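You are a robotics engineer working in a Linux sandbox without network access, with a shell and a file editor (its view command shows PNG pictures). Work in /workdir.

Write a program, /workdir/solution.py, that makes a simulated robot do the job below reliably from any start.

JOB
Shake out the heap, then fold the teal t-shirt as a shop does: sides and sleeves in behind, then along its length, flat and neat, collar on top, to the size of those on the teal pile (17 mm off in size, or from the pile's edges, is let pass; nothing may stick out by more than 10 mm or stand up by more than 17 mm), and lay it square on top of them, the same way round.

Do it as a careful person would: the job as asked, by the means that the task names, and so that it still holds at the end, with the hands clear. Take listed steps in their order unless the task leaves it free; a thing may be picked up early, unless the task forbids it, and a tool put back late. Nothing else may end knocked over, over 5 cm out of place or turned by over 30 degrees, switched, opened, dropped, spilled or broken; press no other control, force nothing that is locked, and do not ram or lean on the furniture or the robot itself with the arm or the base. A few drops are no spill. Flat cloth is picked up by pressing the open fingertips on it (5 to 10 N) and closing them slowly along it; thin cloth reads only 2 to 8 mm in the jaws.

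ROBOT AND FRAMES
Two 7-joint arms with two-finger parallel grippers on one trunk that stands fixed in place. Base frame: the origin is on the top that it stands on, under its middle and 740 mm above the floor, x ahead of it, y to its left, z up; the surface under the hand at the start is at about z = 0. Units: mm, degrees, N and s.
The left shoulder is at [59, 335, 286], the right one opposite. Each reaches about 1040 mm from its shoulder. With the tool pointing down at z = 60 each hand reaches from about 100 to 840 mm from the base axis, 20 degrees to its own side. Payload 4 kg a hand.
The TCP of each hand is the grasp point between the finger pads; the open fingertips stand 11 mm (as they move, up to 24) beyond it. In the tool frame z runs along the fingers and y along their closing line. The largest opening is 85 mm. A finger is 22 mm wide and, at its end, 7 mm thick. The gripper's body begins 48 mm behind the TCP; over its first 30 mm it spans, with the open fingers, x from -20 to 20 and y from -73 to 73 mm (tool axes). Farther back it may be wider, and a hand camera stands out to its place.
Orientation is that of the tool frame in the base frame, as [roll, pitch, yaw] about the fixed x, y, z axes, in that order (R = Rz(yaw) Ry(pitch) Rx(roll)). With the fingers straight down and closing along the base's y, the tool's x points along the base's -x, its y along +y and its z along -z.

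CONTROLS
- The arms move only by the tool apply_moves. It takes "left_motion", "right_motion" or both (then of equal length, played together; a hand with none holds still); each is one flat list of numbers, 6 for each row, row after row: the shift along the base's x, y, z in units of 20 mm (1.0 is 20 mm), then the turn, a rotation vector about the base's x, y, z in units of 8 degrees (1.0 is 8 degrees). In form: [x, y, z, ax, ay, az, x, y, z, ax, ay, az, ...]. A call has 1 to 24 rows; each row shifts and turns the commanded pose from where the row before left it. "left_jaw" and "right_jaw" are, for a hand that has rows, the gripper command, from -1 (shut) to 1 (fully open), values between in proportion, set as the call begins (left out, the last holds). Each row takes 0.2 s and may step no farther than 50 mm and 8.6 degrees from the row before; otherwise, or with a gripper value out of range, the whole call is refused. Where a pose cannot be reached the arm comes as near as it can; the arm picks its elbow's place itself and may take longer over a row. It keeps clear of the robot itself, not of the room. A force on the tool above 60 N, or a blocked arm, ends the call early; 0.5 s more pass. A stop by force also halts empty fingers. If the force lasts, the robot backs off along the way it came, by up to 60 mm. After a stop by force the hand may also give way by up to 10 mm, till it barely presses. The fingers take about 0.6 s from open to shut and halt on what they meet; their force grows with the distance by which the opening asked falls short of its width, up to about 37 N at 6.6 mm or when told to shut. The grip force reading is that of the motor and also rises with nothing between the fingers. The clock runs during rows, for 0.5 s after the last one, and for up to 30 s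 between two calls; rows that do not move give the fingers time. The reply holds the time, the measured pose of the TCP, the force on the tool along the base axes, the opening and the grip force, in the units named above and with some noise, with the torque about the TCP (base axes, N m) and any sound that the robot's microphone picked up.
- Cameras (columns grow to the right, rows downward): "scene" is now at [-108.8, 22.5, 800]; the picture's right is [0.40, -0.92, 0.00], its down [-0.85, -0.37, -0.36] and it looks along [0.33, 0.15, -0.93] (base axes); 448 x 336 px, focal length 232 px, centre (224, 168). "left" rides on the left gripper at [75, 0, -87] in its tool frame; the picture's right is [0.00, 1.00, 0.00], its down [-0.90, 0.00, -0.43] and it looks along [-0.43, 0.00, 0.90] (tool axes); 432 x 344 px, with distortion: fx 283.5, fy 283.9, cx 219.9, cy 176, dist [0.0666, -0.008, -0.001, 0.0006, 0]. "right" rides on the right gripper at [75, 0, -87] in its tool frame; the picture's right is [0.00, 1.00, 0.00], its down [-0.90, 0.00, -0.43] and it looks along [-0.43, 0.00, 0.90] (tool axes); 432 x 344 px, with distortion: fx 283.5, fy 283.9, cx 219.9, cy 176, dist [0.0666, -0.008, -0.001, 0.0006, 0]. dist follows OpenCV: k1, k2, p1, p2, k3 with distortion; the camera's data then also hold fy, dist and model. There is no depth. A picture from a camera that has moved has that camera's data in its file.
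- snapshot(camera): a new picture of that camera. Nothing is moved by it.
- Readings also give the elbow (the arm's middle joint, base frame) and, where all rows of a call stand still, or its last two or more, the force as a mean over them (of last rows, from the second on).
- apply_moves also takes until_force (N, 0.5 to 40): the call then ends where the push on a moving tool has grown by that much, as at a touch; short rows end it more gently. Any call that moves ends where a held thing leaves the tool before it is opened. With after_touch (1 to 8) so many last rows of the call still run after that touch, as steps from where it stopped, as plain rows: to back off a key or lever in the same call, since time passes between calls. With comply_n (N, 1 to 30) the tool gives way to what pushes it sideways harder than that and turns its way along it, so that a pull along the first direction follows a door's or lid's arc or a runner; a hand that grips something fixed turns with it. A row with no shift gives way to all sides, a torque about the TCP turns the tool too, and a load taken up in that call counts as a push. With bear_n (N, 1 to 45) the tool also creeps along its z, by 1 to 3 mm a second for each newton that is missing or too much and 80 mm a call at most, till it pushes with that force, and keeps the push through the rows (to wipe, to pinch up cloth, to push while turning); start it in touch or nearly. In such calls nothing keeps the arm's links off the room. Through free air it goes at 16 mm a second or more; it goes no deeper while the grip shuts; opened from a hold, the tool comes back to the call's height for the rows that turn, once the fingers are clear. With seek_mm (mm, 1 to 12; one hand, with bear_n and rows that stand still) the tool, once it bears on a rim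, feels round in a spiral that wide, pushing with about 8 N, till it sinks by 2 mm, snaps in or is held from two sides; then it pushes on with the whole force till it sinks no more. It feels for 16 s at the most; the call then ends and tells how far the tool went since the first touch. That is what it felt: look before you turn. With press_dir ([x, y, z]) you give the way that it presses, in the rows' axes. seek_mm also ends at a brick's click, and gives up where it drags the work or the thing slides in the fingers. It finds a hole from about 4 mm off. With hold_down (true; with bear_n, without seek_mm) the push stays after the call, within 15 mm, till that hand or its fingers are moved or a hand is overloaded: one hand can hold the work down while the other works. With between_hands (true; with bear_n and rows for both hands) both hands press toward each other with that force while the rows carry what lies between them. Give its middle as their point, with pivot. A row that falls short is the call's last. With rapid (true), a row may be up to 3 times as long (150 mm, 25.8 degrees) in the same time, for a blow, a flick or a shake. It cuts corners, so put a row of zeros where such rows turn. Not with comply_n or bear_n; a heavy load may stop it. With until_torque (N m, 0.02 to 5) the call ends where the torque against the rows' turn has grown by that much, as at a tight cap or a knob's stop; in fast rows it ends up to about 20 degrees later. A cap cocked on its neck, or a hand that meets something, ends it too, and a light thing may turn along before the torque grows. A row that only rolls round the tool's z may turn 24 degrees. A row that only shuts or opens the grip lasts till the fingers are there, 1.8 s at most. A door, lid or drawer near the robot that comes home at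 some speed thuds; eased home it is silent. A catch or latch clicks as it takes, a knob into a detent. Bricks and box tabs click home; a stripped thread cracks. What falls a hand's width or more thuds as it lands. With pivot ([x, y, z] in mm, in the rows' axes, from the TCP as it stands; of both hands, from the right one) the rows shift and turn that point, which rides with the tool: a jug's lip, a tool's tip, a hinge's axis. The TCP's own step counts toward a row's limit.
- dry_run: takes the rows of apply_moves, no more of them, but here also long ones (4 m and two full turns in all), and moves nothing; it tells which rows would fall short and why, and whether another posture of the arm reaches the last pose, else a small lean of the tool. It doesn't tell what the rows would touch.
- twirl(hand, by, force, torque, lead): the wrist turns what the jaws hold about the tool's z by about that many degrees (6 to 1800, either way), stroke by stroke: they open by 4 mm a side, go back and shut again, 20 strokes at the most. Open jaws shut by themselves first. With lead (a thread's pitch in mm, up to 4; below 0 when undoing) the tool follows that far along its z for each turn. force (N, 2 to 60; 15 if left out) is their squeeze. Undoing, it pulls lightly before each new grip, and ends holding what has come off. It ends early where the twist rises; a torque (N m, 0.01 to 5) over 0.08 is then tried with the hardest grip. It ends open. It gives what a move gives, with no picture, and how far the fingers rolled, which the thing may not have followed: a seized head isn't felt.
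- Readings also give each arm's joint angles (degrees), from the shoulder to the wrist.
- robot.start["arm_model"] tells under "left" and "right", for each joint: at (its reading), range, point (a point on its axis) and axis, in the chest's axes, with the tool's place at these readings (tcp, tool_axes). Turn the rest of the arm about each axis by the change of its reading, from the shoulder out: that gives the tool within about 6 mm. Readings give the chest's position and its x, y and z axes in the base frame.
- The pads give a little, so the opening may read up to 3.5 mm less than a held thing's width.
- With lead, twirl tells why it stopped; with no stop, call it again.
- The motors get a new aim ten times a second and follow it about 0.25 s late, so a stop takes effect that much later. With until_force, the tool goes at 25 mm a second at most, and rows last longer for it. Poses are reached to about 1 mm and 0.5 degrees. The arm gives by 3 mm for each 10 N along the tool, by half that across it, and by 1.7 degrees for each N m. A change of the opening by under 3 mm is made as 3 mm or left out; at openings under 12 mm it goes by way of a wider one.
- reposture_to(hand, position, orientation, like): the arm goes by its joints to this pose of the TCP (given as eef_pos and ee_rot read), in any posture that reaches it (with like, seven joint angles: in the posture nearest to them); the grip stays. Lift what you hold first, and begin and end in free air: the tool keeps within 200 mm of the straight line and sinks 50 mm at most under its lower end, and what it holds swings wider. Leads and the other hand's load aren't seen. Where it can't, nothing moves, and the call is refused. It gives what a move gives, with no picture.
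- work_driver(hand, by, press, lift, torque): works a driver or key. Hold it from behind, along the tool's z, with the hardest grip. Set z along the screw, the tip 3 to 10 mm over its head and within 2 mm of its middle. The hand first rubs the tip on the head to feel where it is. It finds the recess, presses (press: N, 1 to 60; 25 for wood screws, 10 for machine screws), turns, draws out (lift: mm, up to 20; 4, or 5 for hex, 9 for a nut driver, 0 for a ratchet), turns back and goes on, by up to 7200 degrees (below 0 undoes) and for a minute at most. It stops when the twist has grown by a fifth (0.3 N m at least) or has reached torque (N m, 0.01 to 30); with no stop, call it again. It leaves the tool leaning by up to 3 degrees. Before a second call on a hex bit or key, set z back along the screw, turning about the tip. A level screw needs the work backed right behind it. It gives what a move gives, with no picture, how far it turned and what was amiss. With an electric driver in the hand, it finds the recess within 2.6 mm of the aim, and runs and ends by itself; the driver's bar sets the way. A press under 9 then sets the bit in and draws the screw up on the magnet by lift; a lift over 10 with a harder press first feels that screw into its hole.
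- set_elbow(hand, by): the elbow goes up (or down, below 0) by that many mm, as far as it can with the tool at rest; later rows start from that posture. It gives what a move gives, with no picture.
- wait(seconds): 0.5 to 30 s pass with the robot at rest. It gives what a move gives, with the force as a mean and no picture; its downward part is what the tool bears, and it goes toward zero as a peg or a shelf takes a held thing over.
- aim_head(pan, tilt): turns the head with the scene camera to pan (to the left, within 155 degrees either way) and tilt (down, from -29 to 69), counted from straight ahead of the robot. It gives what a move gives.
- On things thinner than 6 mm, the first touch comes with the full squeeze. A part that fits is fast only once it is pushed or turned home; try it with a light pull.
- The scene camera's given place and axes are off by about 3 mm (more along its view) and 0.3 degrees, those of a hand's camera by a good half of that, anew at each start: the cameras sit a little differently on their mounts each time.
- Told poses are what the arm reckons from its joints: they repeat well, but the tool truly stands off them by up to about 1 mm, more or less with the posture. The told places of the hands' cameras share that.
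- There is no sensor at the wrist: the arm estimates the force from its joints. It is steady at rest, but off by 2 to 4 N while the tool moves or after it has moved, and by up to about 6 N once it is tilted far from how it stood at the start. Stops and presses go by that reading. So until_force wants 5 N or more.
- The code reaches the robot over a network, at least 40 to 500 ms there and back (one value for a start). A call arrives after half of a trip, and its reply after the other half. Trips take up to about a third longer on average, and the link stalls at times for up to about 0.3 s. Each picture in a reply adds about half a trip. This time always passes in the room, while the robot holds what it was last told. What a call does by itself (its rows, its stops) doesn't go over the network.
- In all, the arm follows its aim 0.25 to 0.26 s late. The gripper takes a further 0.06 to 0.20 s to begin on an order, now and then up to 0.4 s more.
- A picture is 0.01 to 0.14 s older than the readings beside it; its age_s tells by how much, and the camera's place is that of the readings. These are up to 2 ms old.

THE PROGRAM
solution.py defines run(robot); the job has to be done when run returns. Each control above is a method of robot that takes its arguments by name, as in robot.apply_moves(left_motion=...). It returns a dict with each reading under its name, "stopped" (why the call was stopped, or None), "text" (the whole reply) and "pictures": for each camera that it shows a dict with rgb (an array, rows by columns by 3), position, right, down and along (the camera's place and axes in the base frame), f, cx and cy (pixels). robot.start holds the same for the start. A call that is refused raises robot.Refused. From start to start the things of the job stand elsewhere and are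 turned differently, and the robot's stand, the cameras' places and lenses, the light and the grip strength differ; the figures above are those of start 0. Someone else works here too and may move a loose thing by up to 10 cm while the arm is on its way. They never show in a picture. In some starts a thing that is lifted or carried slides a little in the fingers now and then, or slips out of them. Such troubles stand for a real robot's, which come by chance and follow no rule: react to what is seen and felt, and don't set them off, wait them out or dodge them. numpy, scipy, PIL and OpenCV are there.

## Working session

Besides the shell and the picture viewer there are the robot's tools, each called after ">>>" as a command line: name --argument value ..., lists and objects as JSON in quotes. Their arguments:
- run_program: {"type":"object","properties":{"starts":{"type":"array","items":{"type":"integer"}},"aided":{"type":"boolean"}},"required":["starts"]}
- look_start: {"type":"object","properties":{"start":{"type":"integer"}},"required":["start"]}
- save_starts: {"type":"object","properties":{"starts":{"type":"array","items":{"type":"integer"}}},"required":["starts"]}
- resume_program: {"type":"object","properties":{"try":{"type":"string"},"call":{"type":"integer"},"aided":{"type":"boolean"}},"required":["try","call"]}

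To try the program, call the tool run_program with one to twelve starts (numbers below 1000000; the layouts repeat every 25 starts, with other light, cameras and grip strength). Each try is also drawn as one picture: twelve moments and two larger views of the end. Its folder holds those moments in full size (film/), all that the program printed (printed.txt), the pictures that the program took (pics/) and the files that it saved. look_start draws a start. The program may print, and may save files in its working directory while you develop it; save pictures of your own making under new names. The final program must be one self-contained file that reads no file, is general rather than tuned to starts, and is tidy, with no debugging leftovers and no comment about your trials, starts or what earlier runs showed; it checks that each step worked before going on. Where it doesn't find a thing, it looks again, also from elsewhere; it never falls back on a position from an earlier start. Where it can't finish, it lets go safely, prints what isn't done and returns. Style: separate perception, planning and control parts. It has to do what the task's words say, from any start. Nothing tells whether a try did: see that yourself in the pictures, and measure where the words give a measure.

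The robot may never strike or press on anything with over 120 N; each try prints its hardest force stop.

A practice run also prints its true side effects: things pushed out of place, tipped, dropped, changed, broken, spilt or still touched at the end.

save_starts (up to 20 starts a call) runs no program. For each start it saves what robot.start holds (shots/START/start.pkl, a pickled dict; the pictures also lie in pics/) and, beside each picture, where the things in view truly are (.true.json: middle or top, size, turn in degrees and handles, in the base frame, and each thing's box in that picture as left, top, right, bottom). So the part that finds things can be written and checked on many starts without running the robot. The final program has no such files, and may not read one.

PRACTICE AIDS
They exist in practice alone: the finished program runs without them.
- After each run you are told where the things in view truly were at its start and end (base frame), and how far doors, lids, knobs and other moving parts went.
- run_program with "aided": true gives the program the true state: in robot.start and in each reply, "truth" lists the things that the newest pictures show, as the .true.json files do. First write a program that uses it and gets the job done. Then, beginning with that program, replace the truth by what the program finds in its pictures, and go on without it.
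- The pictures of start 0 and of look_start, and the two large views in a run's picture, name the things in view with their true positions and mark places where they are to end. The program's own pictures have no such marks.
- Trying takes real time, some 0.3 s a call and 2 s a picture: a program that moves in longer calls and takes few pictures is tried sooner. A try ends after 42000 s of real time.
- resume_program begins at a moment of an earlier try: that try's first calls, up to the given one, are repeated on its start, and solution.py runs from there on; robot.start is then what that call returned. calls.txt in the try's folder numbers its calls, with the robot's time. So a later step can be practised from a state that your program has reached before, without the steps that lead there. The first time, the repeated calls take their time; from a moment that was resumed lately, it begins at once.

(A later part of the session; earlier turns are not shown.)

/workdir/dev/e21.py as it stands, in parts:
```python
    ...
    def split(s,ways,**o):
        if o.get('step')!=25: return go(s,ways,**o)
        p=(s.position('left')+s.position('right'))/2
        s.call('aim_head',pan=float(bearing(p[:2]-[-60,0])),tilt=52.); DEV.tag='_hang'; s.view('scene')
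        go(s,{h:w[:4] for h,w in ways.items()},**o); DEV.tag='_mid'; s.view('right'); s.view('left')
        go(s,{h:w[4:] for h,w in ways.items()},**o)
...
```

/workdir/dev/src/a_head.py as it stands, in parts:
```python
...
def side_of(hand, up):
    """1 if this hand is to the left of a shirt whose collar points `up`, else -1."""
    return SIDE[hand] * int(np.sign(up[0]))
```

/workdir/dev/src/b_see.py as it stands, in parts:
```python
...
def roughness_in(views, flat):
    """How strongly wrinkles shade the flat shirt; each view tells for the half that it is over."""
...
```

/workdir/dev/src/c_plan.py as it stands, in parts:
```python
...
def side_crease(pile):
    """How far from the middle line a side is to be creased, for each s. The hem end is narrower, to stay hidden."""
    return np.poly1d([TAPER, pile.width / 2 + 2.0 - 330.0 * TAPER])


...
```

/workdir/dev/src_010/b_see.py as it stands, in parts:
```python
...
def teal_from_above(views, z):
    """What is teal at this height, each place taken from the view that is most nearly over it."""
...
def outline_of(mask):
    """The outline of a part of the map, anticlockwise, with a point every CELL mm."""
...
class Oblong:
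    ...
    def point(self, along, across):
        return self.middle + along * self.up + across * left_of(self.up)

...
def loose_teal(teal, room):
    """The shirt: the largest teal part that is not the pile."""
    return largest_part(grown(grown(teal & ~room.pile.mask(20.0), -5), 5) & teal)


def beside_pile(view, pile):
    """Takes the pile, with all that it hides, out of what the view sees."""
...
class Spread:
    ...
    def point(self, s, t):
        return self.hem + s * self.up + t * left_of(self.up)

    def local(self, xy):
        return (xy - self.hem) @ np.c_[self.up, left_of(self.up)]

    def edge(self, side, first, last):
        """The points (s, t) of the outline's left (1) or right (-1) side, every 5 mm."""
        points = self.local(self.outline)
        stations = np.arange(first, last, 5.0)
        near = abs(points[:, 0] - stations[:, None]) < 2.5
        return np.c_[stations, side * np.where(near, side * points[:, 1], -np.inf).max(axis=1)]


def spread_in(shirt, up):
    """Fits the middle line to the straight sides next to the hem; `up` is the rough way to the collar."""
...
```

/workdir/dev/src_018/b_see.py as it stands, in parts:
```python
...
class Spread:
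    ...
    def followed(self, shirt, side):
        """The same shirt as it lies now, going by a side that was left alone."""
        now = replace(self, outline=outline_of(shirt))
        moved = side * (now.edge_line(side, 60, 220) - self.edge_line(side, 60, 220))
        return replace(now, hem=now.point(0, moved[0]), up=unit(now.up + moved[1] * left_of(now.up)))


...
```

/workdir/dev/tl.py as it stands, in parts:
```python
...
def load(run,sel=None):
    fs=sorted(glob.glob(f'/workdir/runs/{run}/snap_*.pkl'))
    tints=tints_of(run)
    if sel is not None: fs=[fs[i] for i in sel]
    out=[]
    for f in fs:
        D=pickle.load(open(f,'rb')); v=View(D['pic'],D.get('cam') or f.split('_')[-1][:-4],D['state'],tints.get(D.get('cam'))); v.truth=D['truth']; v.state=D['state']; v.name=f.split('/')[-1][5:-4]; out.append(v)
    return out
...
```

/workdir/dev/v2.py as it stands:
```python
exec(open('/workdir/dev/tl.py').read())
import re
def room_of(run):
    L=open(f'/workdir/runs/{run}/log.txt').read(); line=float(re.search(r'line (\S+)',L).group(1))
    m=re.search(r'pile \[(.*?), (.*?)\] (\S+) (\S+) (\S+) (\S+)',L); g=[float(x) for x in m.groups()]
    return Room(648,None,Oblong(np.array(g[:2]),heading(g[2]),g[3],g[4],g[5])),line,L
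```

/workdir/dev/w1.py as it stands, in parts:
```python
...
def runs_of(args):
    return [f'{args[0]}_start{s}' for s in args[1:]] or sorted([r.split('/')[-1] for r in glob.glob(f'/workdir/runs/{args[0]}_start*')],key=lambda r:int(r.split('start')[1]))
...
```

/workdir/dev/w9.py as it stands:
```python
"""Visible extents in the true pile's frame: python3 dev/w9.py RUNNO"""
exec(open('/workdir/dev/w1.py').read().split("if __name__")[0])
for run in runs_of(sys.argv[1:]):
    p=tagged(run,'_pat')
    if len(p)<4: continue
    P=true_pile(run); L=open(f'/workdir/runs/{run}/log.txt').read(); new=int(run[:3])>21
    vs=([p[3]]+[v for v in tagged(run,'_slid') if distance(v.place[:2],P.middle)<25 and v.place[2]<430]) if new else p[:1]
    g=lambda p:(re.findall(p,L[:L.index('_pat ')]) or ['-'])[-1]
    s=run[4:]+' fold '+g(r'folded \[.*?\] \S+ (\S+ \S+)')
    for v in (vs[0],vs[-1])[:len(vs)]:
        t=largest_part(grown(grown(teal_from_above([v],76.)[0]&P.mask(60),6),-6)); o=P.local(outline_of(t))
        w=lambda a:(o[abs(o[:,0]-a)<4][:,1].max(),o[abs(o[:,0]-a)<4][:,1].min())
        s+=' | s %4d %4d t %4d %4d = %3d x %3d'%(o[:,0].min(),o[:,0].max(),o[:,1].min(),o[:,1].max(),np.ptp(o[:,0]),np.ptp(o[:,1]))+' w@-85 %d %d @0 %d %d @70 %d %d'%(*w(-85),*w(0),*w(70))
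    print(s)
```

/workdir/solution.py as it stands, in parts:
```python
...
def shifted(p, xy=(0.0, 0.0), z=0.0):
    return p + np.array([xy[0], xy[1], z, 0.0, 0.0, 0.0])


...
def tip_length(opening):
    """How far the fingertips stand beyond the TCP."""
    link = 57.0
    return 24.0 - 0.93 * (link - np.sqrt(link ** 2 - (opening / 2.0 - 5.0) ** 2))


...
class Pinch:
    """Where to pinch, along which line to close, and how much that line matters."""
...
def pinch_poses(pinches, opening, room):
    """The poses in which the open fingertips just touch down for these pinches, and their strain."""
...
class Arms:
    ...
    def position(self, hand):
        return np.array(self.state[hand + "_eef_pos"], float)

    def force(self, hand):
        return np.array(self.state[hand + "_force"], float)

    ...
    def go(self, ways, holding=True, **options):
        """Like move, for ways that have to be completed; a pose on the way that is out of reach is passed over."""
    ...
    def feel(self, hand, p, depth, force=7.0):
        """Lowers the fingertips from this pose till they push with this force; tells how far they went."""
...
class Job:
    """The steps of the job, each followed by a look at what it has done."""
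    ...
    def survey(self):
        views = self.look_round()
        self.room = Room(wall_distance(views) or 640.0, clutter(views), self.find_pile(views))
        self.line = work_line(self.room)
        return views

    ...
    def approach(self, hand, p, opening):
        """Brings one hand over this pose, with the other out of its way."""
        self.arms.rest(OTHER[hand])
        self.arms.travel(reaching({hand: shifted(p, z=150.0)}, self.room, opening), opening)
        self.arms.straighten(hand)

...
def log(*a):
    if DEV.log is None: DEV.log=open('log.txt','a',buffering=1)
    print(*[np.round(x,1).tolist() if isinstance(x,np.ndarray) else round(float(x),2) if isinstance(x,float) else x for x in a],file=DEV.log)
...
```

View /tmp/m.png

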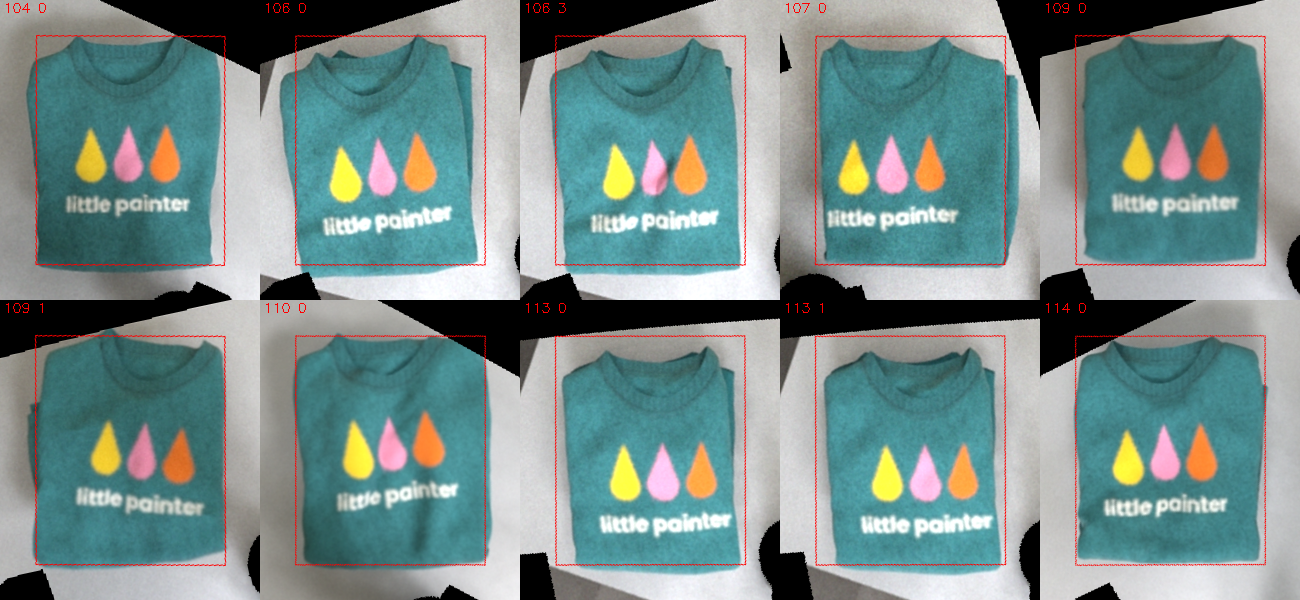

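```bash
cd /workdir; cat dev/w1.py dev/w2.py; C=6 python3 dev/w2.py 024 lay2,side1,side2,fold 107 110 104
```

```text
"""End views against the true pile: python3 dev/w1.py RUNNO [starts]"""
exec(open('/workdir/dev/v2.py').read())
import os
TRUE=pickle.load(open('/workdir/dev/truepiles.pkl','rb')) if os.path.exists('/workdir/dev/truepiles.pkl') else {}
def runs_of(args):
    return [f'{args[0]}_start{s}' for s in args[1:]] or sorted([r.split('/')[-1] for r in glob.glob(f'/workdir/runs/{args[0]}_start*')],key=lambda r:int(r.split('start')[1]))
def tagged(run,tag,last=None):
    fs=sorted(glob.glob(f'/workdir/runs/{run}/snap_*.pkl')); sel=[i for i,f in enumerate(fs) if f.endswith(tag+'.pkl')]
    return load(run,sel[-last:] if last else sel)
def true_pile(run):
    k=int(run.split('start')[1])%25
    if k not in TRUE:
        for f in sorted(glob.glob(f'/workdir/runs/{run}/snap_*.pkl'))[:8]:
            for t in pickle.load(open(f,'rb'))['truth'] or []:
                if t['name']=='folded teal t-shirt' and t['centre'][2]>45: TRUE[k]=(t['centre'][0],t['centre'][1],t['yaw']+90)
        pickle.dump(TRUE,open('/workdir/dev/truepiles.pkl','wb'))
    if k not in TRUE: p=room_of(run)[0].pile; return Oblong(p.middle,p.up,189,229,62)
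    x,y,a=TRUE[k]; return Oblong(np.array([x,y],float),heading(a),189,229,62)
def upright(vs,P,mm,z,label):
    c=Canvas(vs,P.middle,200,200,mm,z); c.box(P,(255,0,0)); n=c.im.shape[0]
    im=cv2.warpAffine(c.im,cv2.getRotationMatrix2D((n/2,n/2),-bearing(P.up),1),(n,n)); a,b=int(50/mm),int(70/mm)
    im=im[a:-a,b:-b].copy(); cv2.putText(im,label,(3,12),0,.45,(255,0,0),1); return im
if __name__=='__main__':
    ims=[]
    for run in runs_of(sys.argv[1:]):
        vs=tagged(run,'_pat',4)
        if not vs: print(run,'no end'); continue
        P=true_pile(run); L=open(f'/workdir/runs/{run}/log.txt').read()
        t=[t for t in vs[0].truth or [] if t['name']=='teal t-shirt']; s=''
        if t:
            t=t[0]; f=lambda k:'%d,%d'%tuple(P.local(np.array(k[:2]))); s='z%d c %s n %s box %s hem %s'%(t['top_z'],f(t['centre']),f(t['neck']),' '.join(map(f,t['corners'])),' '.join(map(f,t['own_corners'][:2])))
        g=lambda p:(re.findall(p,L) or ['-'])[-1]
        print(run[9:],s,'| fold',g(r'folded \[.*?\] \S+ (\S+ \S+)'),'w',g(r'pinched .* (\[[\d.]+, [\d.]+\])\n'),'felt',g(r'felt (\S+)'),'over',g(r'hangs over (\S+)\n'))
        ims.append(upright((tagged(run,'_slid',1) or vs[-1:]) if int(run[:3])>21 else vs[:1],P,1.2,80,run[9:]))
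    sheet(ims,6)
"""Work views: python3 dev/w2.py RUNNO tags starts..."""
exec(open('/workdir/dev/w1.py').read().split("if __name__")[0])
ims=[]; tags=sys.argv[2].split(','); n=0
for run in runs_of(sys.argv[1:2]+sys.argv[3:]):
    room,line,L=room_of(run); fs=sorted(glob.glob(f'/workdir/runs/{run}/snap_*.pkl'))
    sel=[i for i,f in enumerate(fs) if f[:-4].split('_')[-1] in tags and 'left' in f and i+1<len(fs) and 'right' in fs[i+1]]
    for i in sel:
        vs=load(run,[i,i+1]); tag=vs[0].name.split('_')[-1]; small=tag.startswith('fold')
        if all(t.startswith('fold') for t in tags): c=Canvas(vs,(285,line),150,130,1.2,20,run[9:]+tag)
        elif all(t.startswith(('fold','side')) and t!='side1' for t in tags): c=Canvas(vs,(375,line),240,135,1.7,10,run[9:]+tag)
        else: c=Canvas(vs,(365,line),275,275,2.4,5,run[9:]+tag)
        for t in vs[0].truth or []:
            if t['name']=='teal t-shirt':
                for k in t['own_corners'][2:]: c.dot(k,(255,255,0))
                for k in t['own_corners'][:2]: c.dot(k,(0,0,255))
        ims.append(c.im)
sheet(ims,int(os.environ.get('C',1500//ims[0].shape[1])))
```

View /tmp/m.png

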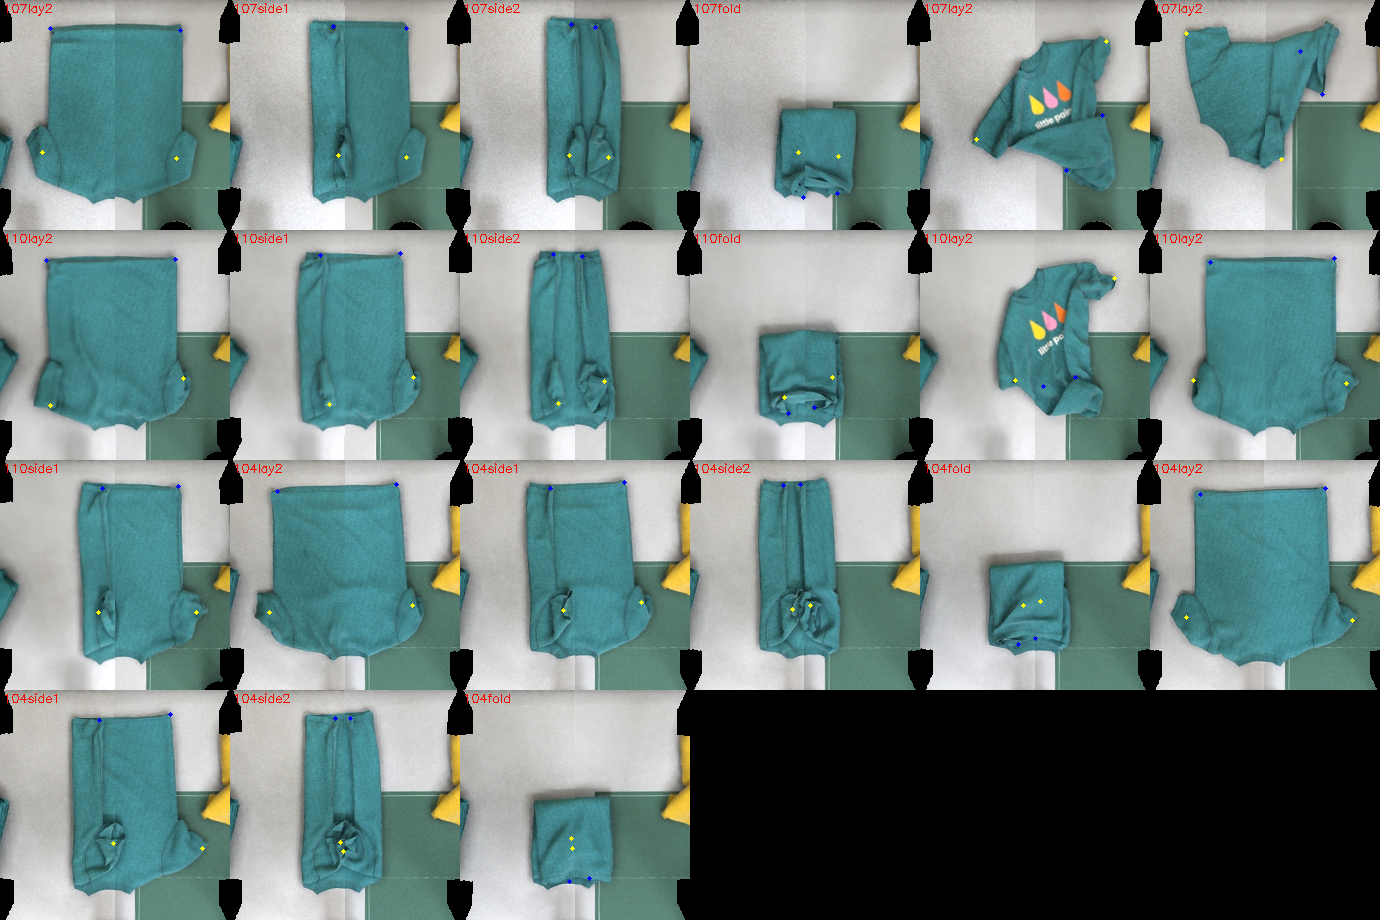

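```bash
cd /workdir; cat dev/v2.py | head -60; cat > dev/w11.py <<'E'
"""Crease errors: python3 dev/w11.py RUNNO..."""
exec(open('/workdir/dev/w1.py').read().split("if __name__")[0])
for no in sys.argv[1:]:
  for run in runs_of([no]):
    try: room,line,L=room_of(run)
    except Exception: continue
    fs=sorted(glob.glob(f'/workdir/runs/{run}/snap_*.pkl')); tag=[f[:-4].split('_')[-1] for f in fs]
    def shirt(i,z):
        vs=load(run,[i,i+1]); t,_=teal_from_above([beside_pile(v,room.pile) for v in vs],z); return vs,loose_teal(t,room)
    for i in range(4,len(fs)-7):
        if tag[i:i+10:2]==['lay2','hover','side1','hover','side2'] and tag[i+1]=='lay2':
            try:
                vs,s0=shirt(i,4.); flat=spread_in(s0,(-1.,0.)); r=roughness_in(vs,flat)
                first=side_of('left',flat.up); w=side_crease(room.pile)
                _,s1=shirt(i+4,5.); f1=flat.followed(s1,-first); _,s2=shirt(i+8,8.); f2=replace(f1,outline=outline_of(s2))
                e=lambda f,side:[int(round(np.median(f.edge(side,a-15,a+20)[:,1])*side-w(a))) for a in (40,130,220,300,350)]
                sl=lambda side:int((flat.edge(side,flat.length-150,flat.length-50)[:,1]*side).max())
                a,b,c=e(f1,first),e(f2,first),e(f2,-first)
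                print(run[:3],run[9:].rjust(3),'r%2d h%3d L%3d'%(1000*r,flat.half,flat.length),'sl',sl(first),sl(-first),'mv %3d'%(flat.local(f1.point(200,0))[1]*first),'c1',a,'c2',c,'w',[x+y for x,y in zip(b,c)])
            except Setback as x: print(run,x)
E
python3 dev/w11.py 021 023 024
```

```text
exec(open('/workdir/dev/tl.py').read())
import re
def room_of(run):
    L=open(f'/workdir/runs/{run}/log.txt').read(); line=float(re.search(r'line (\S+)',L).group(1))
    m=re.search(r'pile \[(.*?), (.*?)\] (\S+) (\S+) (\S+) (\S+)',L); g=[float(x) for x in m.groups()]
    return Room(648,None,Oblong(np.array(g[:2]),heading(g[2]),g[3],g[4],g[5])),line,L
021  50 r23 h159 L425 sl 200 199 mv   7 c1 [-7, 0, -1, -4, 0] c2 [8, 11, 6, 2, 0] w [-10, 3, -2, -8, -8]
021  51 r21 h158 L423 sl 212 212 mv   3 c1 [0, 2, 0, 0, 4] c2 [8, 4, -1, -3, -1] w [0, 0, -6, -3, 5]
021  52 r23 h158 L417 sl 200 193 mv   8 c1 [-17, -10, -12, -16, -16] c2 [3, 9, 10, 10, 8] w [-14, -5, -8, -12, -12]
021  54 r18 h159 L413 sl 205 188 mv   3 c1 [-7, -3, -5, -8, -7] c2 [-7, -1, 2, 8, 10] w [-17, -11, -10, -6, -3]
021  55 r19 h158 L417 sl 207 200 mv   7 c1 [-3, -2, -5, -6, -10] c2 [3, 8, 7, 6, 5] w [-8, -2, -6, -8, -15]
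021  56 r20 h160 L423 sl 202 190 mv   3 c1 [11, 6, 1, -6, -9] c2 [-1, 6, 7, 8, 12] w [0, 2, -3, -8, -7]
021  57 r20 h156 L424 sl 187 216 mv   5 c1 [-16, -13, -10, -10, -10] c2 [9, 10, 11, 6, 4] w [-15, -5, -1, -4, -4]
021  59 r28 h157 L428 sl 208 206 mv   5 c1 [-9, -7, -6, -6, -3] c2 [14, 14, 13, 9, 7] w [-1, 3, 7, 5, 5]
021  61 r28 h159 L401 sl 200 193 mv   5 c1 [-2, -4, -14, -9, -9] c2 [7, 12, 9, 9, 9] w [-3, 2, -9, -5, -2]
021  63 r22 h157 L417 sl 200 191 mv   6 c1 [-15, -5, -6, -7, -5] c2 [3, 10, 3, 4, 5] w [-18, -5, -11, -9, -4]
021  64 r25 h153 L427 sl 195 184 mv   3 c1 [-14, -3, -3, -7, -9] c2 [10, 15, 13, 7, 7] w [-8, 7, 5, -4, -7]
023  39 r21 h158 L429 sl 210 193 mv   7 c1 [-7, 2, -1, -3, 3] c2 [12, 10, 7, 3, 2] w [-4, 2, -3, -8, -3]
023  61 r20 h158 L420 sl 204 209 mv   5 c1 [-13, -9, -13, -13, -10] c2 [21, 23, 17, 13, 10] w [-5, 4, -2, -4, -2]
023  61 r51 h150 L434 sl 220 228 mv   3 c1 [2, 5, 6, 4, 6] c2 [16, 18, 11, 7, 4] w [9, 19, 15, 11, 11]
023  76 r25 h157 L417 sl 204 193 mv   8 c1 [-9, -5, -7, -10, -10] c2 [16, 17, 14, 10, 7] w [-3, 5, 1, -3, -5]
023  80 r21 h154 L429 sl 207 188 mv   5 c1 [0, 4, -5, -14, -10] c2 [5, 10, 7, 8, 7] w [-4, 5, -3, -11, -8]
023  80 r48 h156 L435 sl 163 226 mv   6 c1 [-4, 8, 17, 19, 28] c2 [19, 16, 3, -2, -4] w [8, 19, 18, 19, 26]
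023  82 r32 h154 L435 sl 219 244 mv   5 c1 [-10, -11, -14, -16, -17] c2 [16, 15, 12, 9, 6] w [-6, -2, -6, -9, -14]
023  83 r23 h154 L427 sl 213 184 mv   7 c1 [-4, 0, -7, -14, -17] c2 [15, 16, 15, 11, 13] w [3, 9, 1, -9, -10]
023  83 r20 h157 L412 sl 208 183 mv   4 c1 [-5, -1, -5, -8, -9] c2 [10, 13, 11, 10, 13] w [-8, 0, -2, -4, 0]
023  85 r28 h156 L424 sl 189 192 mv   7 c1 [0, 2, -5, -7, -9] c2 [6, 11, 9, 5, 3] w [-2, 3, -6, -13, -17]
023  85 r22 h151 L415 sl 179 200 mv   5 c1 [-2, -8, -2, 3, 2] c2 [18, 17, 8, 1, -2] w [4, 3, 1, 0, -2]
023  88 r36 h153 L422 sl 227 177 mv   4 c1 [-10, -3, -6, -7, -7] c2 [20, 21, 20, 13, 12] w [2, 11, 6, 2, 3]
024 104 r35 h156 L415 sl 206 194 mv   5 c1 [10, 10, 5, 3, 6] c2 [8, 8, 3, 8, 2] w [10, 15, 7, 11, 10]
024 104 r22 h158 L419 sl 219 221 mv   6 c1 [2, 2, 0, 3, 5] c2 [13, 16, 13, 8, 5] w [7, 13, 13, 11, 12]
024 106 r31 h154 L423 sl 203 181 mv   3 c1 [6, 12, 7, 5, 3] c2 [5, 2, -2, -5, -7] w [3, 5, -1, -5, -8]
024 107 r21 h159 L428 sl 210 195 mv   5 c1 [-6, -9, -15, -19, -19] c2 [24, 30, 25, 18, 16] w [0, 7, -2, -13, -13]
024 109 r19 h160 L416 sl 201 196 mv   6 c1 [-1, 4, 4, 2, -1] c2 [5, 7, 1, -1, -2] w [-8, 1, -5, -9, -11]
024 109 r37 h150 L419 sl 200 201 mv   3 c1 [3, 13, 13, 10, 11] c2 [5, 5, 2, 0, -4] w [-1, 12, 13, 7, 5]
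024 110 r30 h155 L413 sl 191 182 mv   4 c1 [6, 12, 13, 11, 12] c2 [2, 5, 1, 1, 1] w [0, 13, 10, 12, 12]
024 113 r19 h159 L422 sl 208 205 mv   4 c1 [5, 8, 7, 9, 13] c2 [2, 0, -7, -9, -10] w [-7, -4, -10, -7, -3]
024 114 r22 h155 L425 sl 195 188 mv   3 c1 [0, 7, 4, -2, -4] c2 [10, 8, 6, 4, 7] w [3, 9, 4, -4, -2]
024 114 r38 h156 L407 sl 180 180 mv   2 c1 [-8, 11, 20, 18, 9] c2 [14, 15, 11, 2, -2] w [-3, 21, 29, 19, 7]
```

```bash
cd /workdir; diff <(grep -n 'fold_side, flat' dev/src_023/e_job.py) <(grep -n 'fold_side, flat' dev/src/e_job.py); cat dev/w6.py; MM=3.2 C=8 python3 dev/w6.py 024 103 113 102
```

```text
1,2c1,2
< 313:        self.insist(self.fold_side, flat, "left", wanted - 8.0)
< 319:        self.insist(self.fold_side, flat, "right", lambda s: wanted(s) - 4.0 - np.clip(over(s), -7.0, 7.0))
---
> 298:        self.insist(self.fold_side, flat, "left", wanted - 4.0)
> 304:        self.insist(self.fold_side, flat, "right", lambda s: wanted(s) - 2.0 - np.clip(over(s), -8.0, 8.0))
"""All spread looks with the hem found: python3 dev/w6.py RUNNO starts"""
exec(open('/workdir/dev/w1.py').read().split("if __name__")[0])
ims=[]; first=int(os.environ.get('F',0)); mm=float(os.environ.get('MM',3.0))
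for run in runs_of(sys.argv[1:]):
    room,line,L=room_of(run); fs=sorted(glob.glob(f'/workdir/runs/{run}/snap_*.pkl'))
    for i in [i for i,f in enumerate(fs) if re.search(r'left_lay\w+.pkl',f)][first:]:
        raw=load(run,[i,i+1]); c=Canvas(raw,(365,line),275,300,mm,5,run[9:]+fs[i][-9:-4])
        vs=[beside_pile(v,room.pile) for v in raw]
        try:
            sh=loose_teal(teal_from_above(vs,4.0)[0],room); pr=prints_in(vs); h=hem_in(sh,pr,room.pile)
            if h: c.line([h.left,h.right],(255,0,255) if front_is_up(pr,h) else (255,0,0))
        except Setback: pass
        for t in vs[0].truth or []:
            if t['name']=='teal t-shirt':
                for k in t['own_corners'][2:]: c.dot(k,(255,255,0))
                for k in t['own_corners'][:2]: c.dot(k,(0,0,255))
                c.dot(t['neck'],(255,255,255))
        ims.append(c.im)
sheet(ims,int(os.environ.get('C',1600//ims[0].shape[1])))
```

View /tmp/m.png

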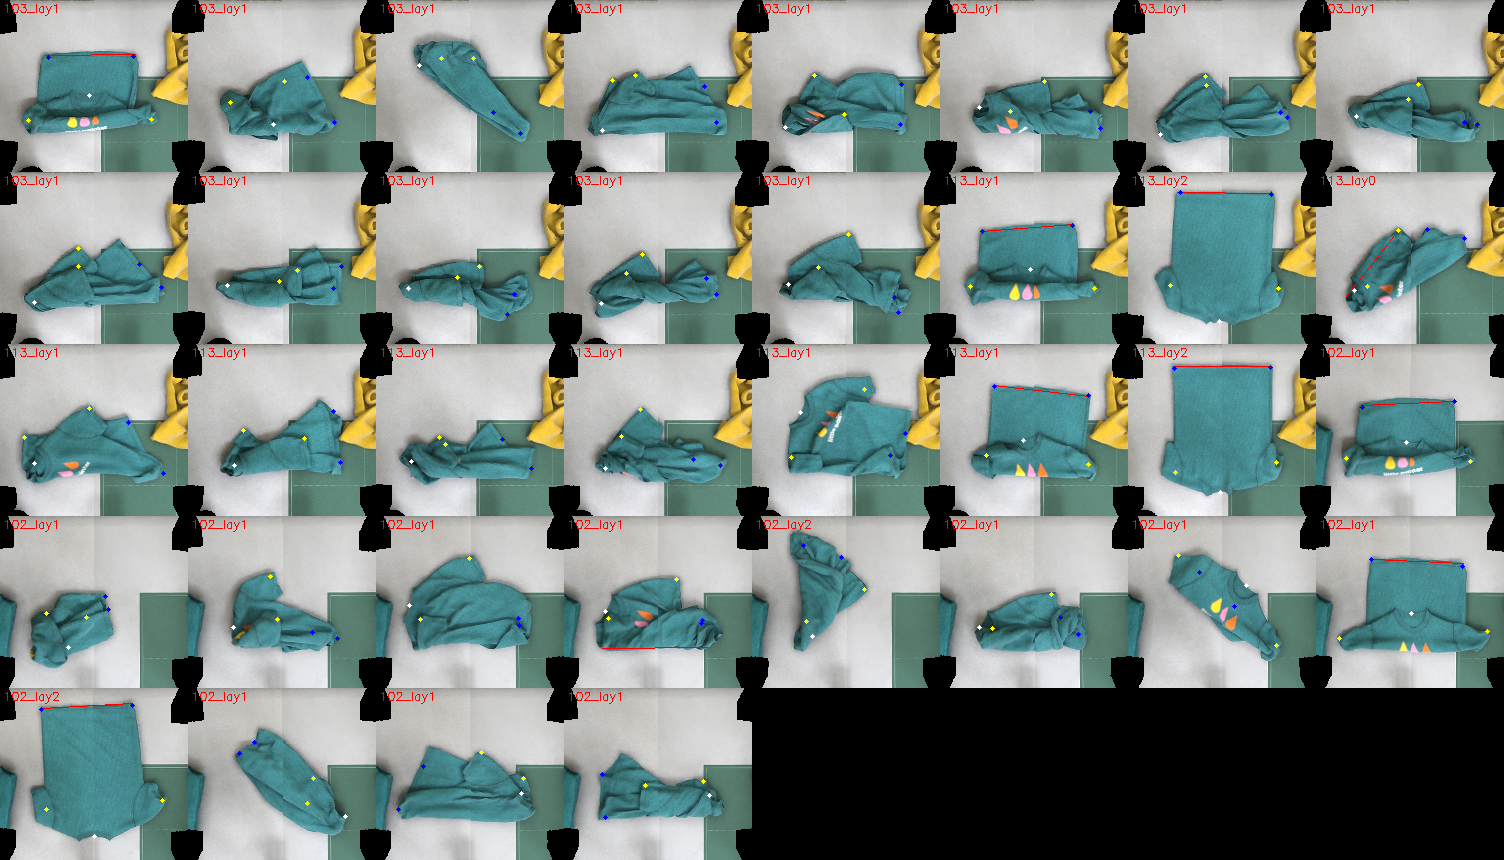

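```bash
cd /workdir; for r in 021 023; do python3 dev/w9.py $r | cut -c1-90; done; grep -h '^laying' runs/024_start{106,113,107,110,114,104,109}/log.txt | cut -c1-170; grep -h '^pile2' runs/024_start{106,113,107,110,114,104,109}/log.txt; grep '^onpile' runs/024_start{106,113,107,110,114,104,109}/log.txt
```

```text
start50 fold 181.0 213.0 | s -111  116 t  -93   95 = 228 x 188 w@-85 85 -83 @0 90 -89 @70 
start51 fold 187.0 213.0 | s -116  115 t  -82  110 = 232 x 192 w@-85 89 -78 @0 101 -81 @70
start52 fold 177.0 212.0 | s -116  107 t  -94   83 = 224 x 178 w@-85 74 -83 @0 80 -91 @70 
start55 fold 177.0 216.0 | s -116  111 t -100   90 = 228 x 190 w@-85 80 -85 @0 84 -96 @70 
start56 fold 179.0 217.0 | s -120  112 t  -92   94 = 232 x 187 w@-85 80 -91 @0 90 -91 @70 
start57 fold 186.0 212.0 | s -110  112 t -111   89 = 223 x 200 w@-85 88 -88 @0 85 -104 @70
start59 fold 188.0 209.5 | s -116  107 t  -89   98 = 224 x 188 w@-85 95 -78 @0 96 -85 @70 
start61 fold 179.0 208.0 | s -113  119 t -110   86 = 232 x 197 w@-85 75 -86 @0 83 -101 @70
start64 fold 185.0 217.5 | s -113  115 t  -81  103 = 229 x 184 w@-85 99 -77 @0 100 -80 @70
start39 fold 180.0 216.0 | s -122  108 t  -88   97 = 231 x 185 w@-85 87 -84 @0 92 -85 @70 
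start61 fold 182.5 216.0 | s -113  114 t -102   86 = 228 x 189 w@-85 80 -87 @0 81 -96 @70 
start62 fold 174.0 221.5 | s -116  116 t  -88   92 = 233 x 180 w@-85 82 -84 @0 85 -85 @70 
start76 fold 183.0 224.0 | s -117  122 t  -88  104 = 239 x 192 w@-85 91 -86 @0 101 -84 @70
start82 fold 183.0 218.0 | s -119  107 t  -97  102 = 227 x 199 w@-85 84 -85 @0 97 -97 @70 
start83 fold 183.0 220.0 | s -117  121 t  -92  111 = 239 x 203 w@-85 89 -92 @0 104 -87 @70
start88 fold 191.5 226.0 | s -107  118 t  -90  100 = 225 x 191 w@-85 95 -86 @0 96 -86 @70 
laying [-79.0, 63.5] [-78.0, -58.2] [38.7, 603.1, 112.3, 286.8, 0.0, 0.0] [88.1, 482.6, 112.3, -73.2, -24.0, 24.0]
laying [-76.0, 61.0] [-81.0, -56.0] [30.7, 577.6, 112.2, 289.3, 0.0, 0.0] [84.7, 463.2, 112.2, -70.7, -36.0, 24.0]
laying [-72.0, 69.0] [-83.0, -60.7] [190.2, 246.7, 111.4, 259.8, -18.0, -3.0] [139.1, 121.3, 111.4, -100.2, 6.0, 3.0]
laying [-80.0, 76.0] [-79.0, -67.6] [247.8, 381.4, 103.7, 247.1, -3.0, -9.0] [191.4, 244.5, 103.7, -112.9, 3.0, 6.0]
laying [-78.0, 69.0] [-83.0, -60.7] [128.2, 610.7, 103.7, 300.7, 0.0, 0.0] [187.0, 487.8, 103.7, -59.3, -3.0, 24.0]
laying [-77.0, 72.0] [-82.0, -63.5] [226.0, 439.5, 107.5, 261.6, -3.0, -6.0] [198.0, 301.3, 107.5, -98.4, 3.0, 12.0]
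laying [-73.0, 72.5] [-84.0, -64.0] [228.5, 439.9, 107.5, 261.4, 0.0, -6.0] [196.2, 301.6, 107.5, -98.6, 3.0, 12.0]
laying [-77.0, 61.5] [-79.0, -56.5] [173.7, 572.1, 105.6, 258.8, 0.0, -9.0] [157.8, 448.0, 105.6, -101.2, -9.0, 18.0]
laying [-79.0, 74.2] [-78.0, -65.8] [175.3, 582.5, 105.6, 258.3, 0.0, 0.0] [156.2, 439.1, 105.6, -101.7, -9.0, 18.0]
pile2 [132.7, 565.0] 16.8 180.0 220.0 60.26
pile2 [122.6, 545.1] 19.3 176.0 217.5 60.24
pile2 [235.8, 166.7] -10.2 178.5 219.0 59.42
pile2 [291.4, 277.6] -22.9 181.0 222.5 51.68
pile2 [230.5, 591.3] 30.7 181.0 222.5 51.73
pile2 [289.8, 355.5] -8.4 177.0 218.0 55.46
pile2 [290.2, 355.6] -8.6 177.0 217.0 55.46
pile2 [238.1, 494.1] -11.2 179.0 220.0 53.64
pile2 [237.6, 493.8] -11.7 178.5 219.5 53.64
runs/024_start106/log.txt:onpile [132.2, 564.5] 16.4 179.5 220.0 60.26
runs/024_start106/log.txt:onpile [132.7, 565.0] 16.8 180.0 220.0 60.26
runs/024_start113/log.txt:onpile [125.7, 546.1] 19.9 176.0 215.0 60.24
runs/024_start113/log.txt:onpile [122.6, 545.1] 19.3 176.0 217.5 60.24
runs/024_start107/log.txt:onpile [234.9, 166.7] -10.8 180.0 219.0 59.42
runs/024_start107/log.txt:onpile [235.8, 166.7] -10.2 178.5 219.0 59.42
runs/024_start110/log.txt:onpile [291.8, 277.8] -23.3 183.0 221.5 51.68
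runs/024_start110/log.txt:onpile [291.4, 277.6] -22.9 181.0 222.5 51.68
runs/024_start114/log.txt:onpile [230.0, 590.9] 31.8 181.0 221.5 51.73
runs/024_start114/log.txt:onpile [230.5, 591.3] 30.7 181.0 222.5 51.73
runs/024_start104/log.txt:onpile [289.9, 356.6] -8.3 177.0 217.5 55.46
runs/024_start104/log.txt:onpile [289.8, 355.5] -8.4 177.0 218.0 55.46
runs/024_start104/log.txt:onpile [290.2, 355.6] -8.6 177.0 217.0 55.46
runs/024_start109/log.txt:onpile [238.6, 493.7] -11.6 179.0 220.5 53.64
runs/024_start109/log.txt:onpile [238.1, 494.1] -11.2 179.0 220.0 53.64
runs/024_start109/log.txt:onpile [237.6, 493.8] -11.7 178.5 219.5 53.64
```

```bash
cd /workdir; for r in 021 023 024; do python3 dev/w9.py $r | while read l; do s=$(echo "$l" | awk '{print $1}'); t=$(grep -m1 '^pile ' runs/${r}_$s/log.txt | awk '{print $7}'); echo "$t $l"; done; done | sed 's/|/ /' | awk '{print $1,$2,"foot",$7,"head",$8,"fold",$5}' | sort -n
```

```text
45.33 start88 foot -107 head 118 fold 226.0
50.38 start64 foot -113 head 115 fold 217.5
50.61 start55 foot -116 head 111 fold 216.0
51.68 start110 foot -119 head 116 fold 224.5
51.73 start114 foot -113 head 111 fold 212.0
52.25 start51 foot -116 head 115 fold 213.0
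52.38 start50 foot -111 head 116 fold 213.0
52.38 start52 foot -116 head 107 fold 212.0
52.39 start76 foot -117 head 122 fold 224.0
53.64 start109 foot -115 head 112 fold 214.0
54.39 start57 foot -110 head 112 fold 212.0
54.76 start39 foot -122 head 108 fold 216.0
55.1 start59 foot -116 head 107 fold 209.5
55.46 start104 foot -122 head 114 fold 216.5
55.59 start62 foot -116 head 116 fold 221.5
55.76 start61 foot -113 head 119 fold 208.0
55.86 start61 foot -113 head 114 fold 216.0
56.15 start83 foot -117 head 121 fold 220.0
57.21 start56 foot -120 head 112 fold 217.0
59.42 start107 foot -117 head 112 fold 217.0
59.42 start82 foot -119 head 107 fold 218.0
60.24 start113 foot -124 head 101 fold 213.5
60.26 start106 foot -127 head 115 fold 214.0
```

```bash
cd /workdir; F=2 MM=3.2 C=8 python3 dev/w6.py 024 114 110 105 108 109 104 106
```

```text
(no output)
```

View /tmp/m.png

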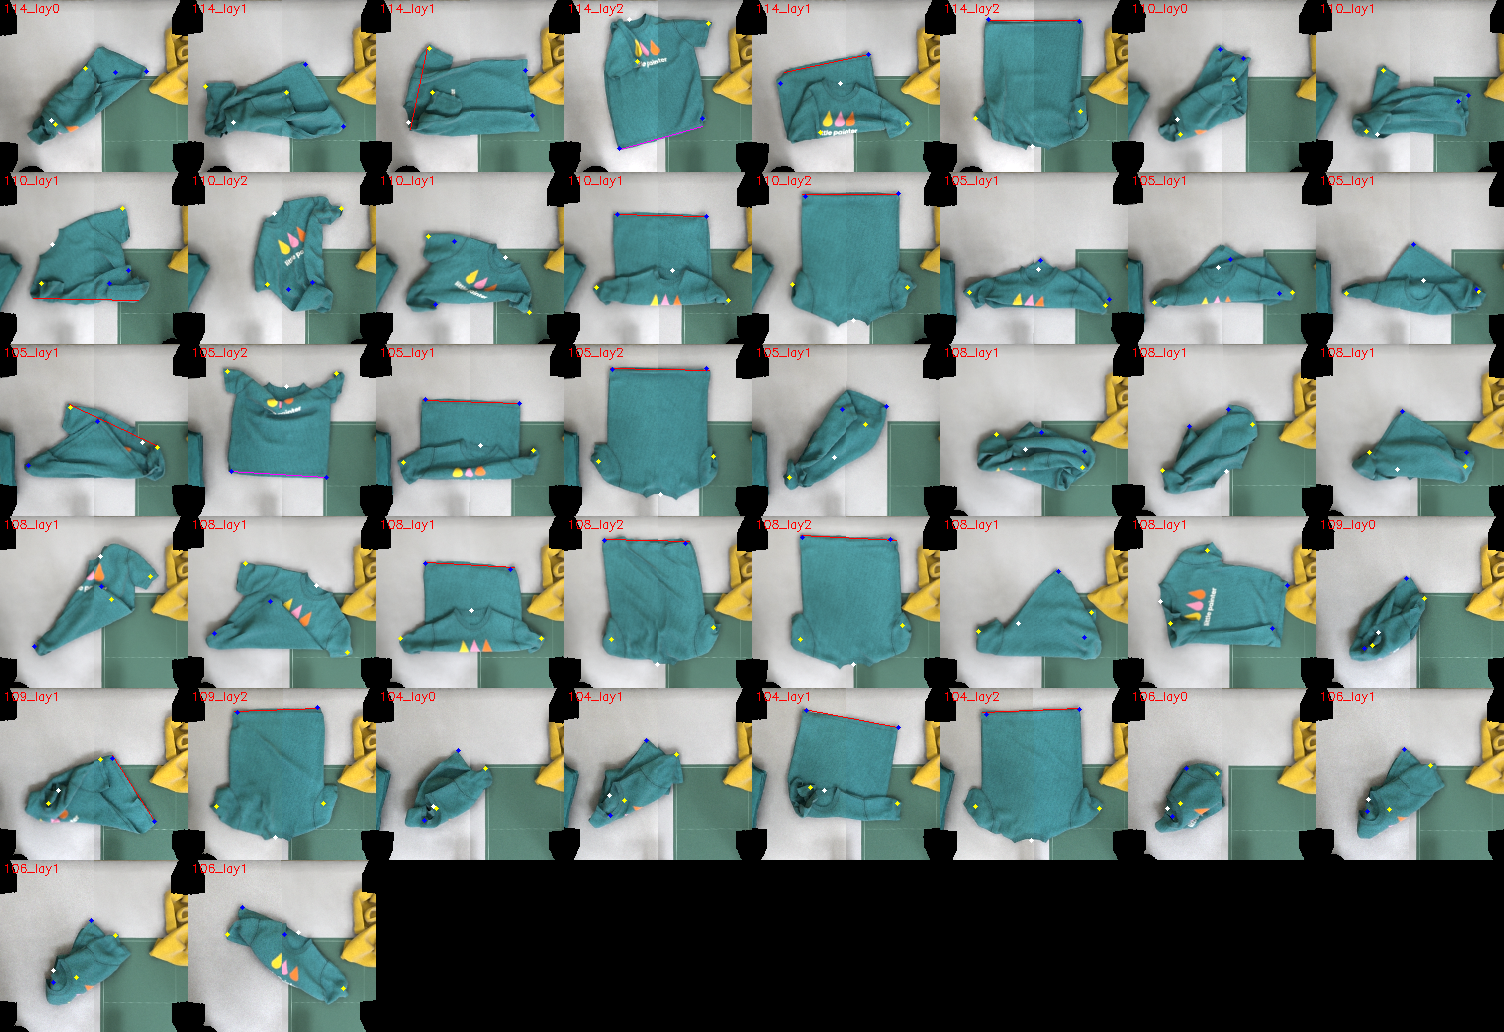

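```bash
cd /workdir; cat > dev/w12.py <<'E'
"""Length fold: python3 dev/w12.py RUNNO..."""
exec(open('/workdir/dev/w1.py').read().split("if __name__")[0])
for no in sys.argv[1:]:
  for run in runs_of([no]):
    try: room,line,L=room_of(run)
    except Exception: continue
    fs=sorted(glob.glob(f'/workdir/runs/{run}/snap_*.pkl')); tag=[f[:-4].split('_')[-1] for f in fs]
    def shirt(i,z):
        vs=load(run,[i,i+1]); t,_=teal_from_above([beside_pile(v,room.pile) for v in vs],z); return vs,loose_teal(t,room)
    for i in range(4,len(fs)-5):
        if tag[i:i+6:2]==['sidepat','hover','fold'] and tag[i+1]=='sidepat':
            try:
                vs,s0=shirt(i,8.); st=spread_in(s0,(-1.,0.)); v1,s1=shirt(i+4,12.); f=replace(st,outline=outline_of(s1))
                e=lambda f,side,A:np.array([np.median(f.edge(side,a-10,a+15)[:,1]) for a in A])
                A=(40,130,220,290,340,370); B=(250,290,340,370)
                mid=(e(st,1,A)+e(st,-1,A))/2
                tr=[t for t in v1[0].truth or [] if t['name']=='teal t-shirt']; t0=[t for t in vs[0].truth or [] if t['name']=='teal t-shirt']
                hm=lambda t:st.local(np.array(t[0]['own_corners'])[:2,:2]).mean(0).round().astype(int).tolist() if t else ''
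                I=lambda a:np.round(a).astype(int).tolist()
                print(run[:3],run[9:].rjust(3),'mid',I(mid),'grow L',I(e(f,1,B)-e(st,1,B)),'R',I(e(st,-1,B)-e(f,-1,B)),'hem',hm(t0),hm(tr),'L',int(st.length))
            except Setback as x: print(run,x)
E
python3 dev/w12.py 021 023 024
```

```text
021  50 mid [-2, -1, 2, 5, 6, 7] grow L [0, 0, -2, -3] R [2, 2, 2, 4] hem [16, 0] [401, 5] L 429
021  51 mid [0, -1, 0, 3, 0, 0] grow L [2, 0, 2, 0] R [-2, 0, 0, -4] hem [8, -5] [409, -8] L 430
021  52 mid [0, -1, 1, 2, 1, 1] grow L [-1, -2, 0, -2] R [-2, 0, 0, -1] hem [15, -8] [392, -22] L 424
021  55 mid [0, 0, 0, -3, -4, -4] grow L [0, 4, 2, 0] R [0, -2, -2, -2] hem [11, 7] [395, 14] L 429
021  56 mid [-3, 0, -1, 0, -1, 0] grow L [-2, -3, -2, -1] R [0, 3, 1, 2] hem [7, -6] [421, -10] L 435
021  57 mid [0, 0, 1, 2, 2, 2] grow L [0, 0, 0, -3] R [3, 4, 4, 4] hem [15, -2] [403, 23] L 430
021  59 mid [0, 0, -1, -4, -6, -7] grow L [0, 1, 1, 2] R [-2, -2, 0, -2] hem [6, 6] [413, 10] L 430
021  61 mid [-1, 0, 1, -1, -2, -3] grow L [0, 0, 2, 2] R [2, 0, -2, -2] hem [14, 8] [371, 12] L 407
021  64 mid [-1, 0, 1, 4, 6, 7] grow L [0, -1, 1, 0] R [-1, 0, 2, 2] hem [13, -6] [399, -2] L 430
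023  39 mid [2, 0, 1, 3, 3, 3] grow L [-4, -2, 0, 0] R [4, 6, 3, 2] hem [6, 10] [407, 11] L 431
023  61 mid [-1, 0, 1, 1, 3, 2] grow L [-2, -2, -2, -2] R [3, 2, 4, 2] hem [12, 12] [400, 20] L 429
023  62 mid [0, 0, 0, 0, 2, 3] grow L [0, 0, 3, -2] R [-1, 0, -2, -2] hem [11, 7] [3, -6] L 432
023  76 mid [-1, -1, 0, -1, -1, 0] grow L [-4, -2, -4, -5] R [2, 2, 4, 5] hem [7, 2] [395, -4] L 430
023  82 mid [1, -1, 0, 0, -1, -1] grow L [0, -1, 0, 0] R [2, 8, 8, 3] hem [8, 4] [424, -7] L 433
023  83 mid [0, 0, 2, 3, 5, 6] grow L [1, 4, 2, -1] R [3, 4, 5, 4] hem [16, -11] [399, 2] L 435
023  83 mid [1, -1, 0, 0, 0, 0] grow L [-2, -2, 0, 0] R [1, 2, -2, -3] hem [5, -2] [379, -1] L 418
023  85 mid [2, -1, -1, -3, -4, -5] grow L [-1, -3, -1, 0] R [4, 4, 1, 0] hem [0, -1] [412, -3] L 427
023  88 mid [2, -1, 3, 2, 1, 0] grow L [-2, 0, 0, 1] R [0, 0, 0, -2] hem [13, 13] [372, 19] L 423
024 104 mid [-1, 0, 2, 3, 3, 1] grow L [1, 4, 0, 2] R [0, 0, 2, 0] hem [6, -6] [382, -4] L 418
024 104 mid [-2, 0, 0, -4, -6, -5] grow L [0, 2, 2, 2] R [0, 0, 0, -2] hem [9, 6] [396, 11] L 425
024 106 mid [0, 0, 1, 1, 2, 3] grow L [-1, -2, -1, 0] R [4, 2, 1, 0] hem [7, -2] [405, 6] L 430
024 107 mid [-3, 1, -1, -6, -8, -11] grow L [12, 16, 8, 9] R [-2, 4, 4, 6] hem [15, 5] [422, 5] L 432
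024 109 mid [0, 0, 0, 0, 2, 1] grow L [-3, -2, -3, -2] R [2, 4, 2, 2] hem [8, 6] [400, 1] L 427
024 109 mid [1, 0, 5, 9, 13, 14] grow L [-1, 0, -1, -2] R [5, 3, 4, 6] hem [14, 1] [385, 13] L 424
024 110 mid [1, -1, -1, 3, 5, 4] grow L [-2, 0, -5, -4] R [-2, 0, 0, 2] hem [8, -1] [378, 1] L 421
024 113 mid [1, 0, -1, -3, -4, -5] grow L [-2, 0, -1, -3] R [3, 3, 4, 4] hem [12, 5] [415, 4] L 430
024 114 mid [2, -1, 1, 3, 6, 7] grow L [-6, -6, -1, -4] R [7, 4, 3, 2] hem [12, 0] [409, 8] L 428
```

```bash
cd /workdir; cp -r dev/src dev/src_024; cat dev/ed.py dev/build.sh; cat > dev/e24.py <<'E'
def main(robot):
    job=Job(robot); job.survey(); pile=job.room.pile; arms=job.arms
    for spot in ((-40.,0.),(20.,50.)):
        start=pinch_poses({'left':Pinch(pile.point(*spot),pile.up,0.,z=pile.top+20.)},40.,job.room)[0]['left']
        job.approach('left',start,40.); log('start',start,tip_length(40.))
        d=arms.feel('left',start,40.,force=5.); log('TOP',pile.top,pile.top+20-d,arms.position('left')[2]-start[2]+pile.top+20,arms.force('left')[2])
        arms.go({'left':shifted(start,z=60.)},holding=False)
E
dev/build.sh dev/e24.py; tail -12 solution.py
```

```text
def sub(path,old,new,count=1):
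    s=open(path).read(); assert old in s,(path,old[:60]); open(path,'w').write(s.replace(old,new,count))
def between(path,a,b,new):
    s=open(path).read(); i=s.index(a); j=s.index(b,i) if b else len(s); open(path,'w').write(s[:i]+new+s[j:])
A,B,C,D,E=['/workdir/dev/src/'+n+'.py' for n in ('a_head','b_see','c_plan','d_control','e_job')]; H='/workdir/dev/hook.py'
#!/bin/bash
cd /workdir; if [ -n "$1" ]; then cat dev/src/*.py dev/hook.py "$@" > solution.py; else cat dev/src/*.py > solution.py; fi; python3 -c "import solution" && date
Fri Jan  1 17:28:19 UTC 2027
_run=run
def run(robot):
    try: (main if 'main' in globals() else _run)(robot)
    except TimeoutError: log('CAP'); print('cap')
    except Exception: log(traceback.format_exc()); print('failed',traceback.format_exc()[-100:])
def main(robot):
    job=Job(robot); job.survey(); pile=job.room.pile; arms=job.arms
    for spot in ((-40.,0.),(20.,50.)):
        start=pinch_poses({'left':Pinch(pile.point(*spot),pile.up,0.,z=pile.top+20.)},40.,job.room)[0]['left']
        job.approach('left',start,40.); log('start',start,tip_length(40.))
        d=arms.feel('left',start,40.,force=5.); log('TOP',pile.top,pile.top+20-d,arms.position('left')[2]-start[2]+pile.top+20,arms.force('left')[2])
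        arms.go({'left':shifted(start,z=60.)},holding=False)
```

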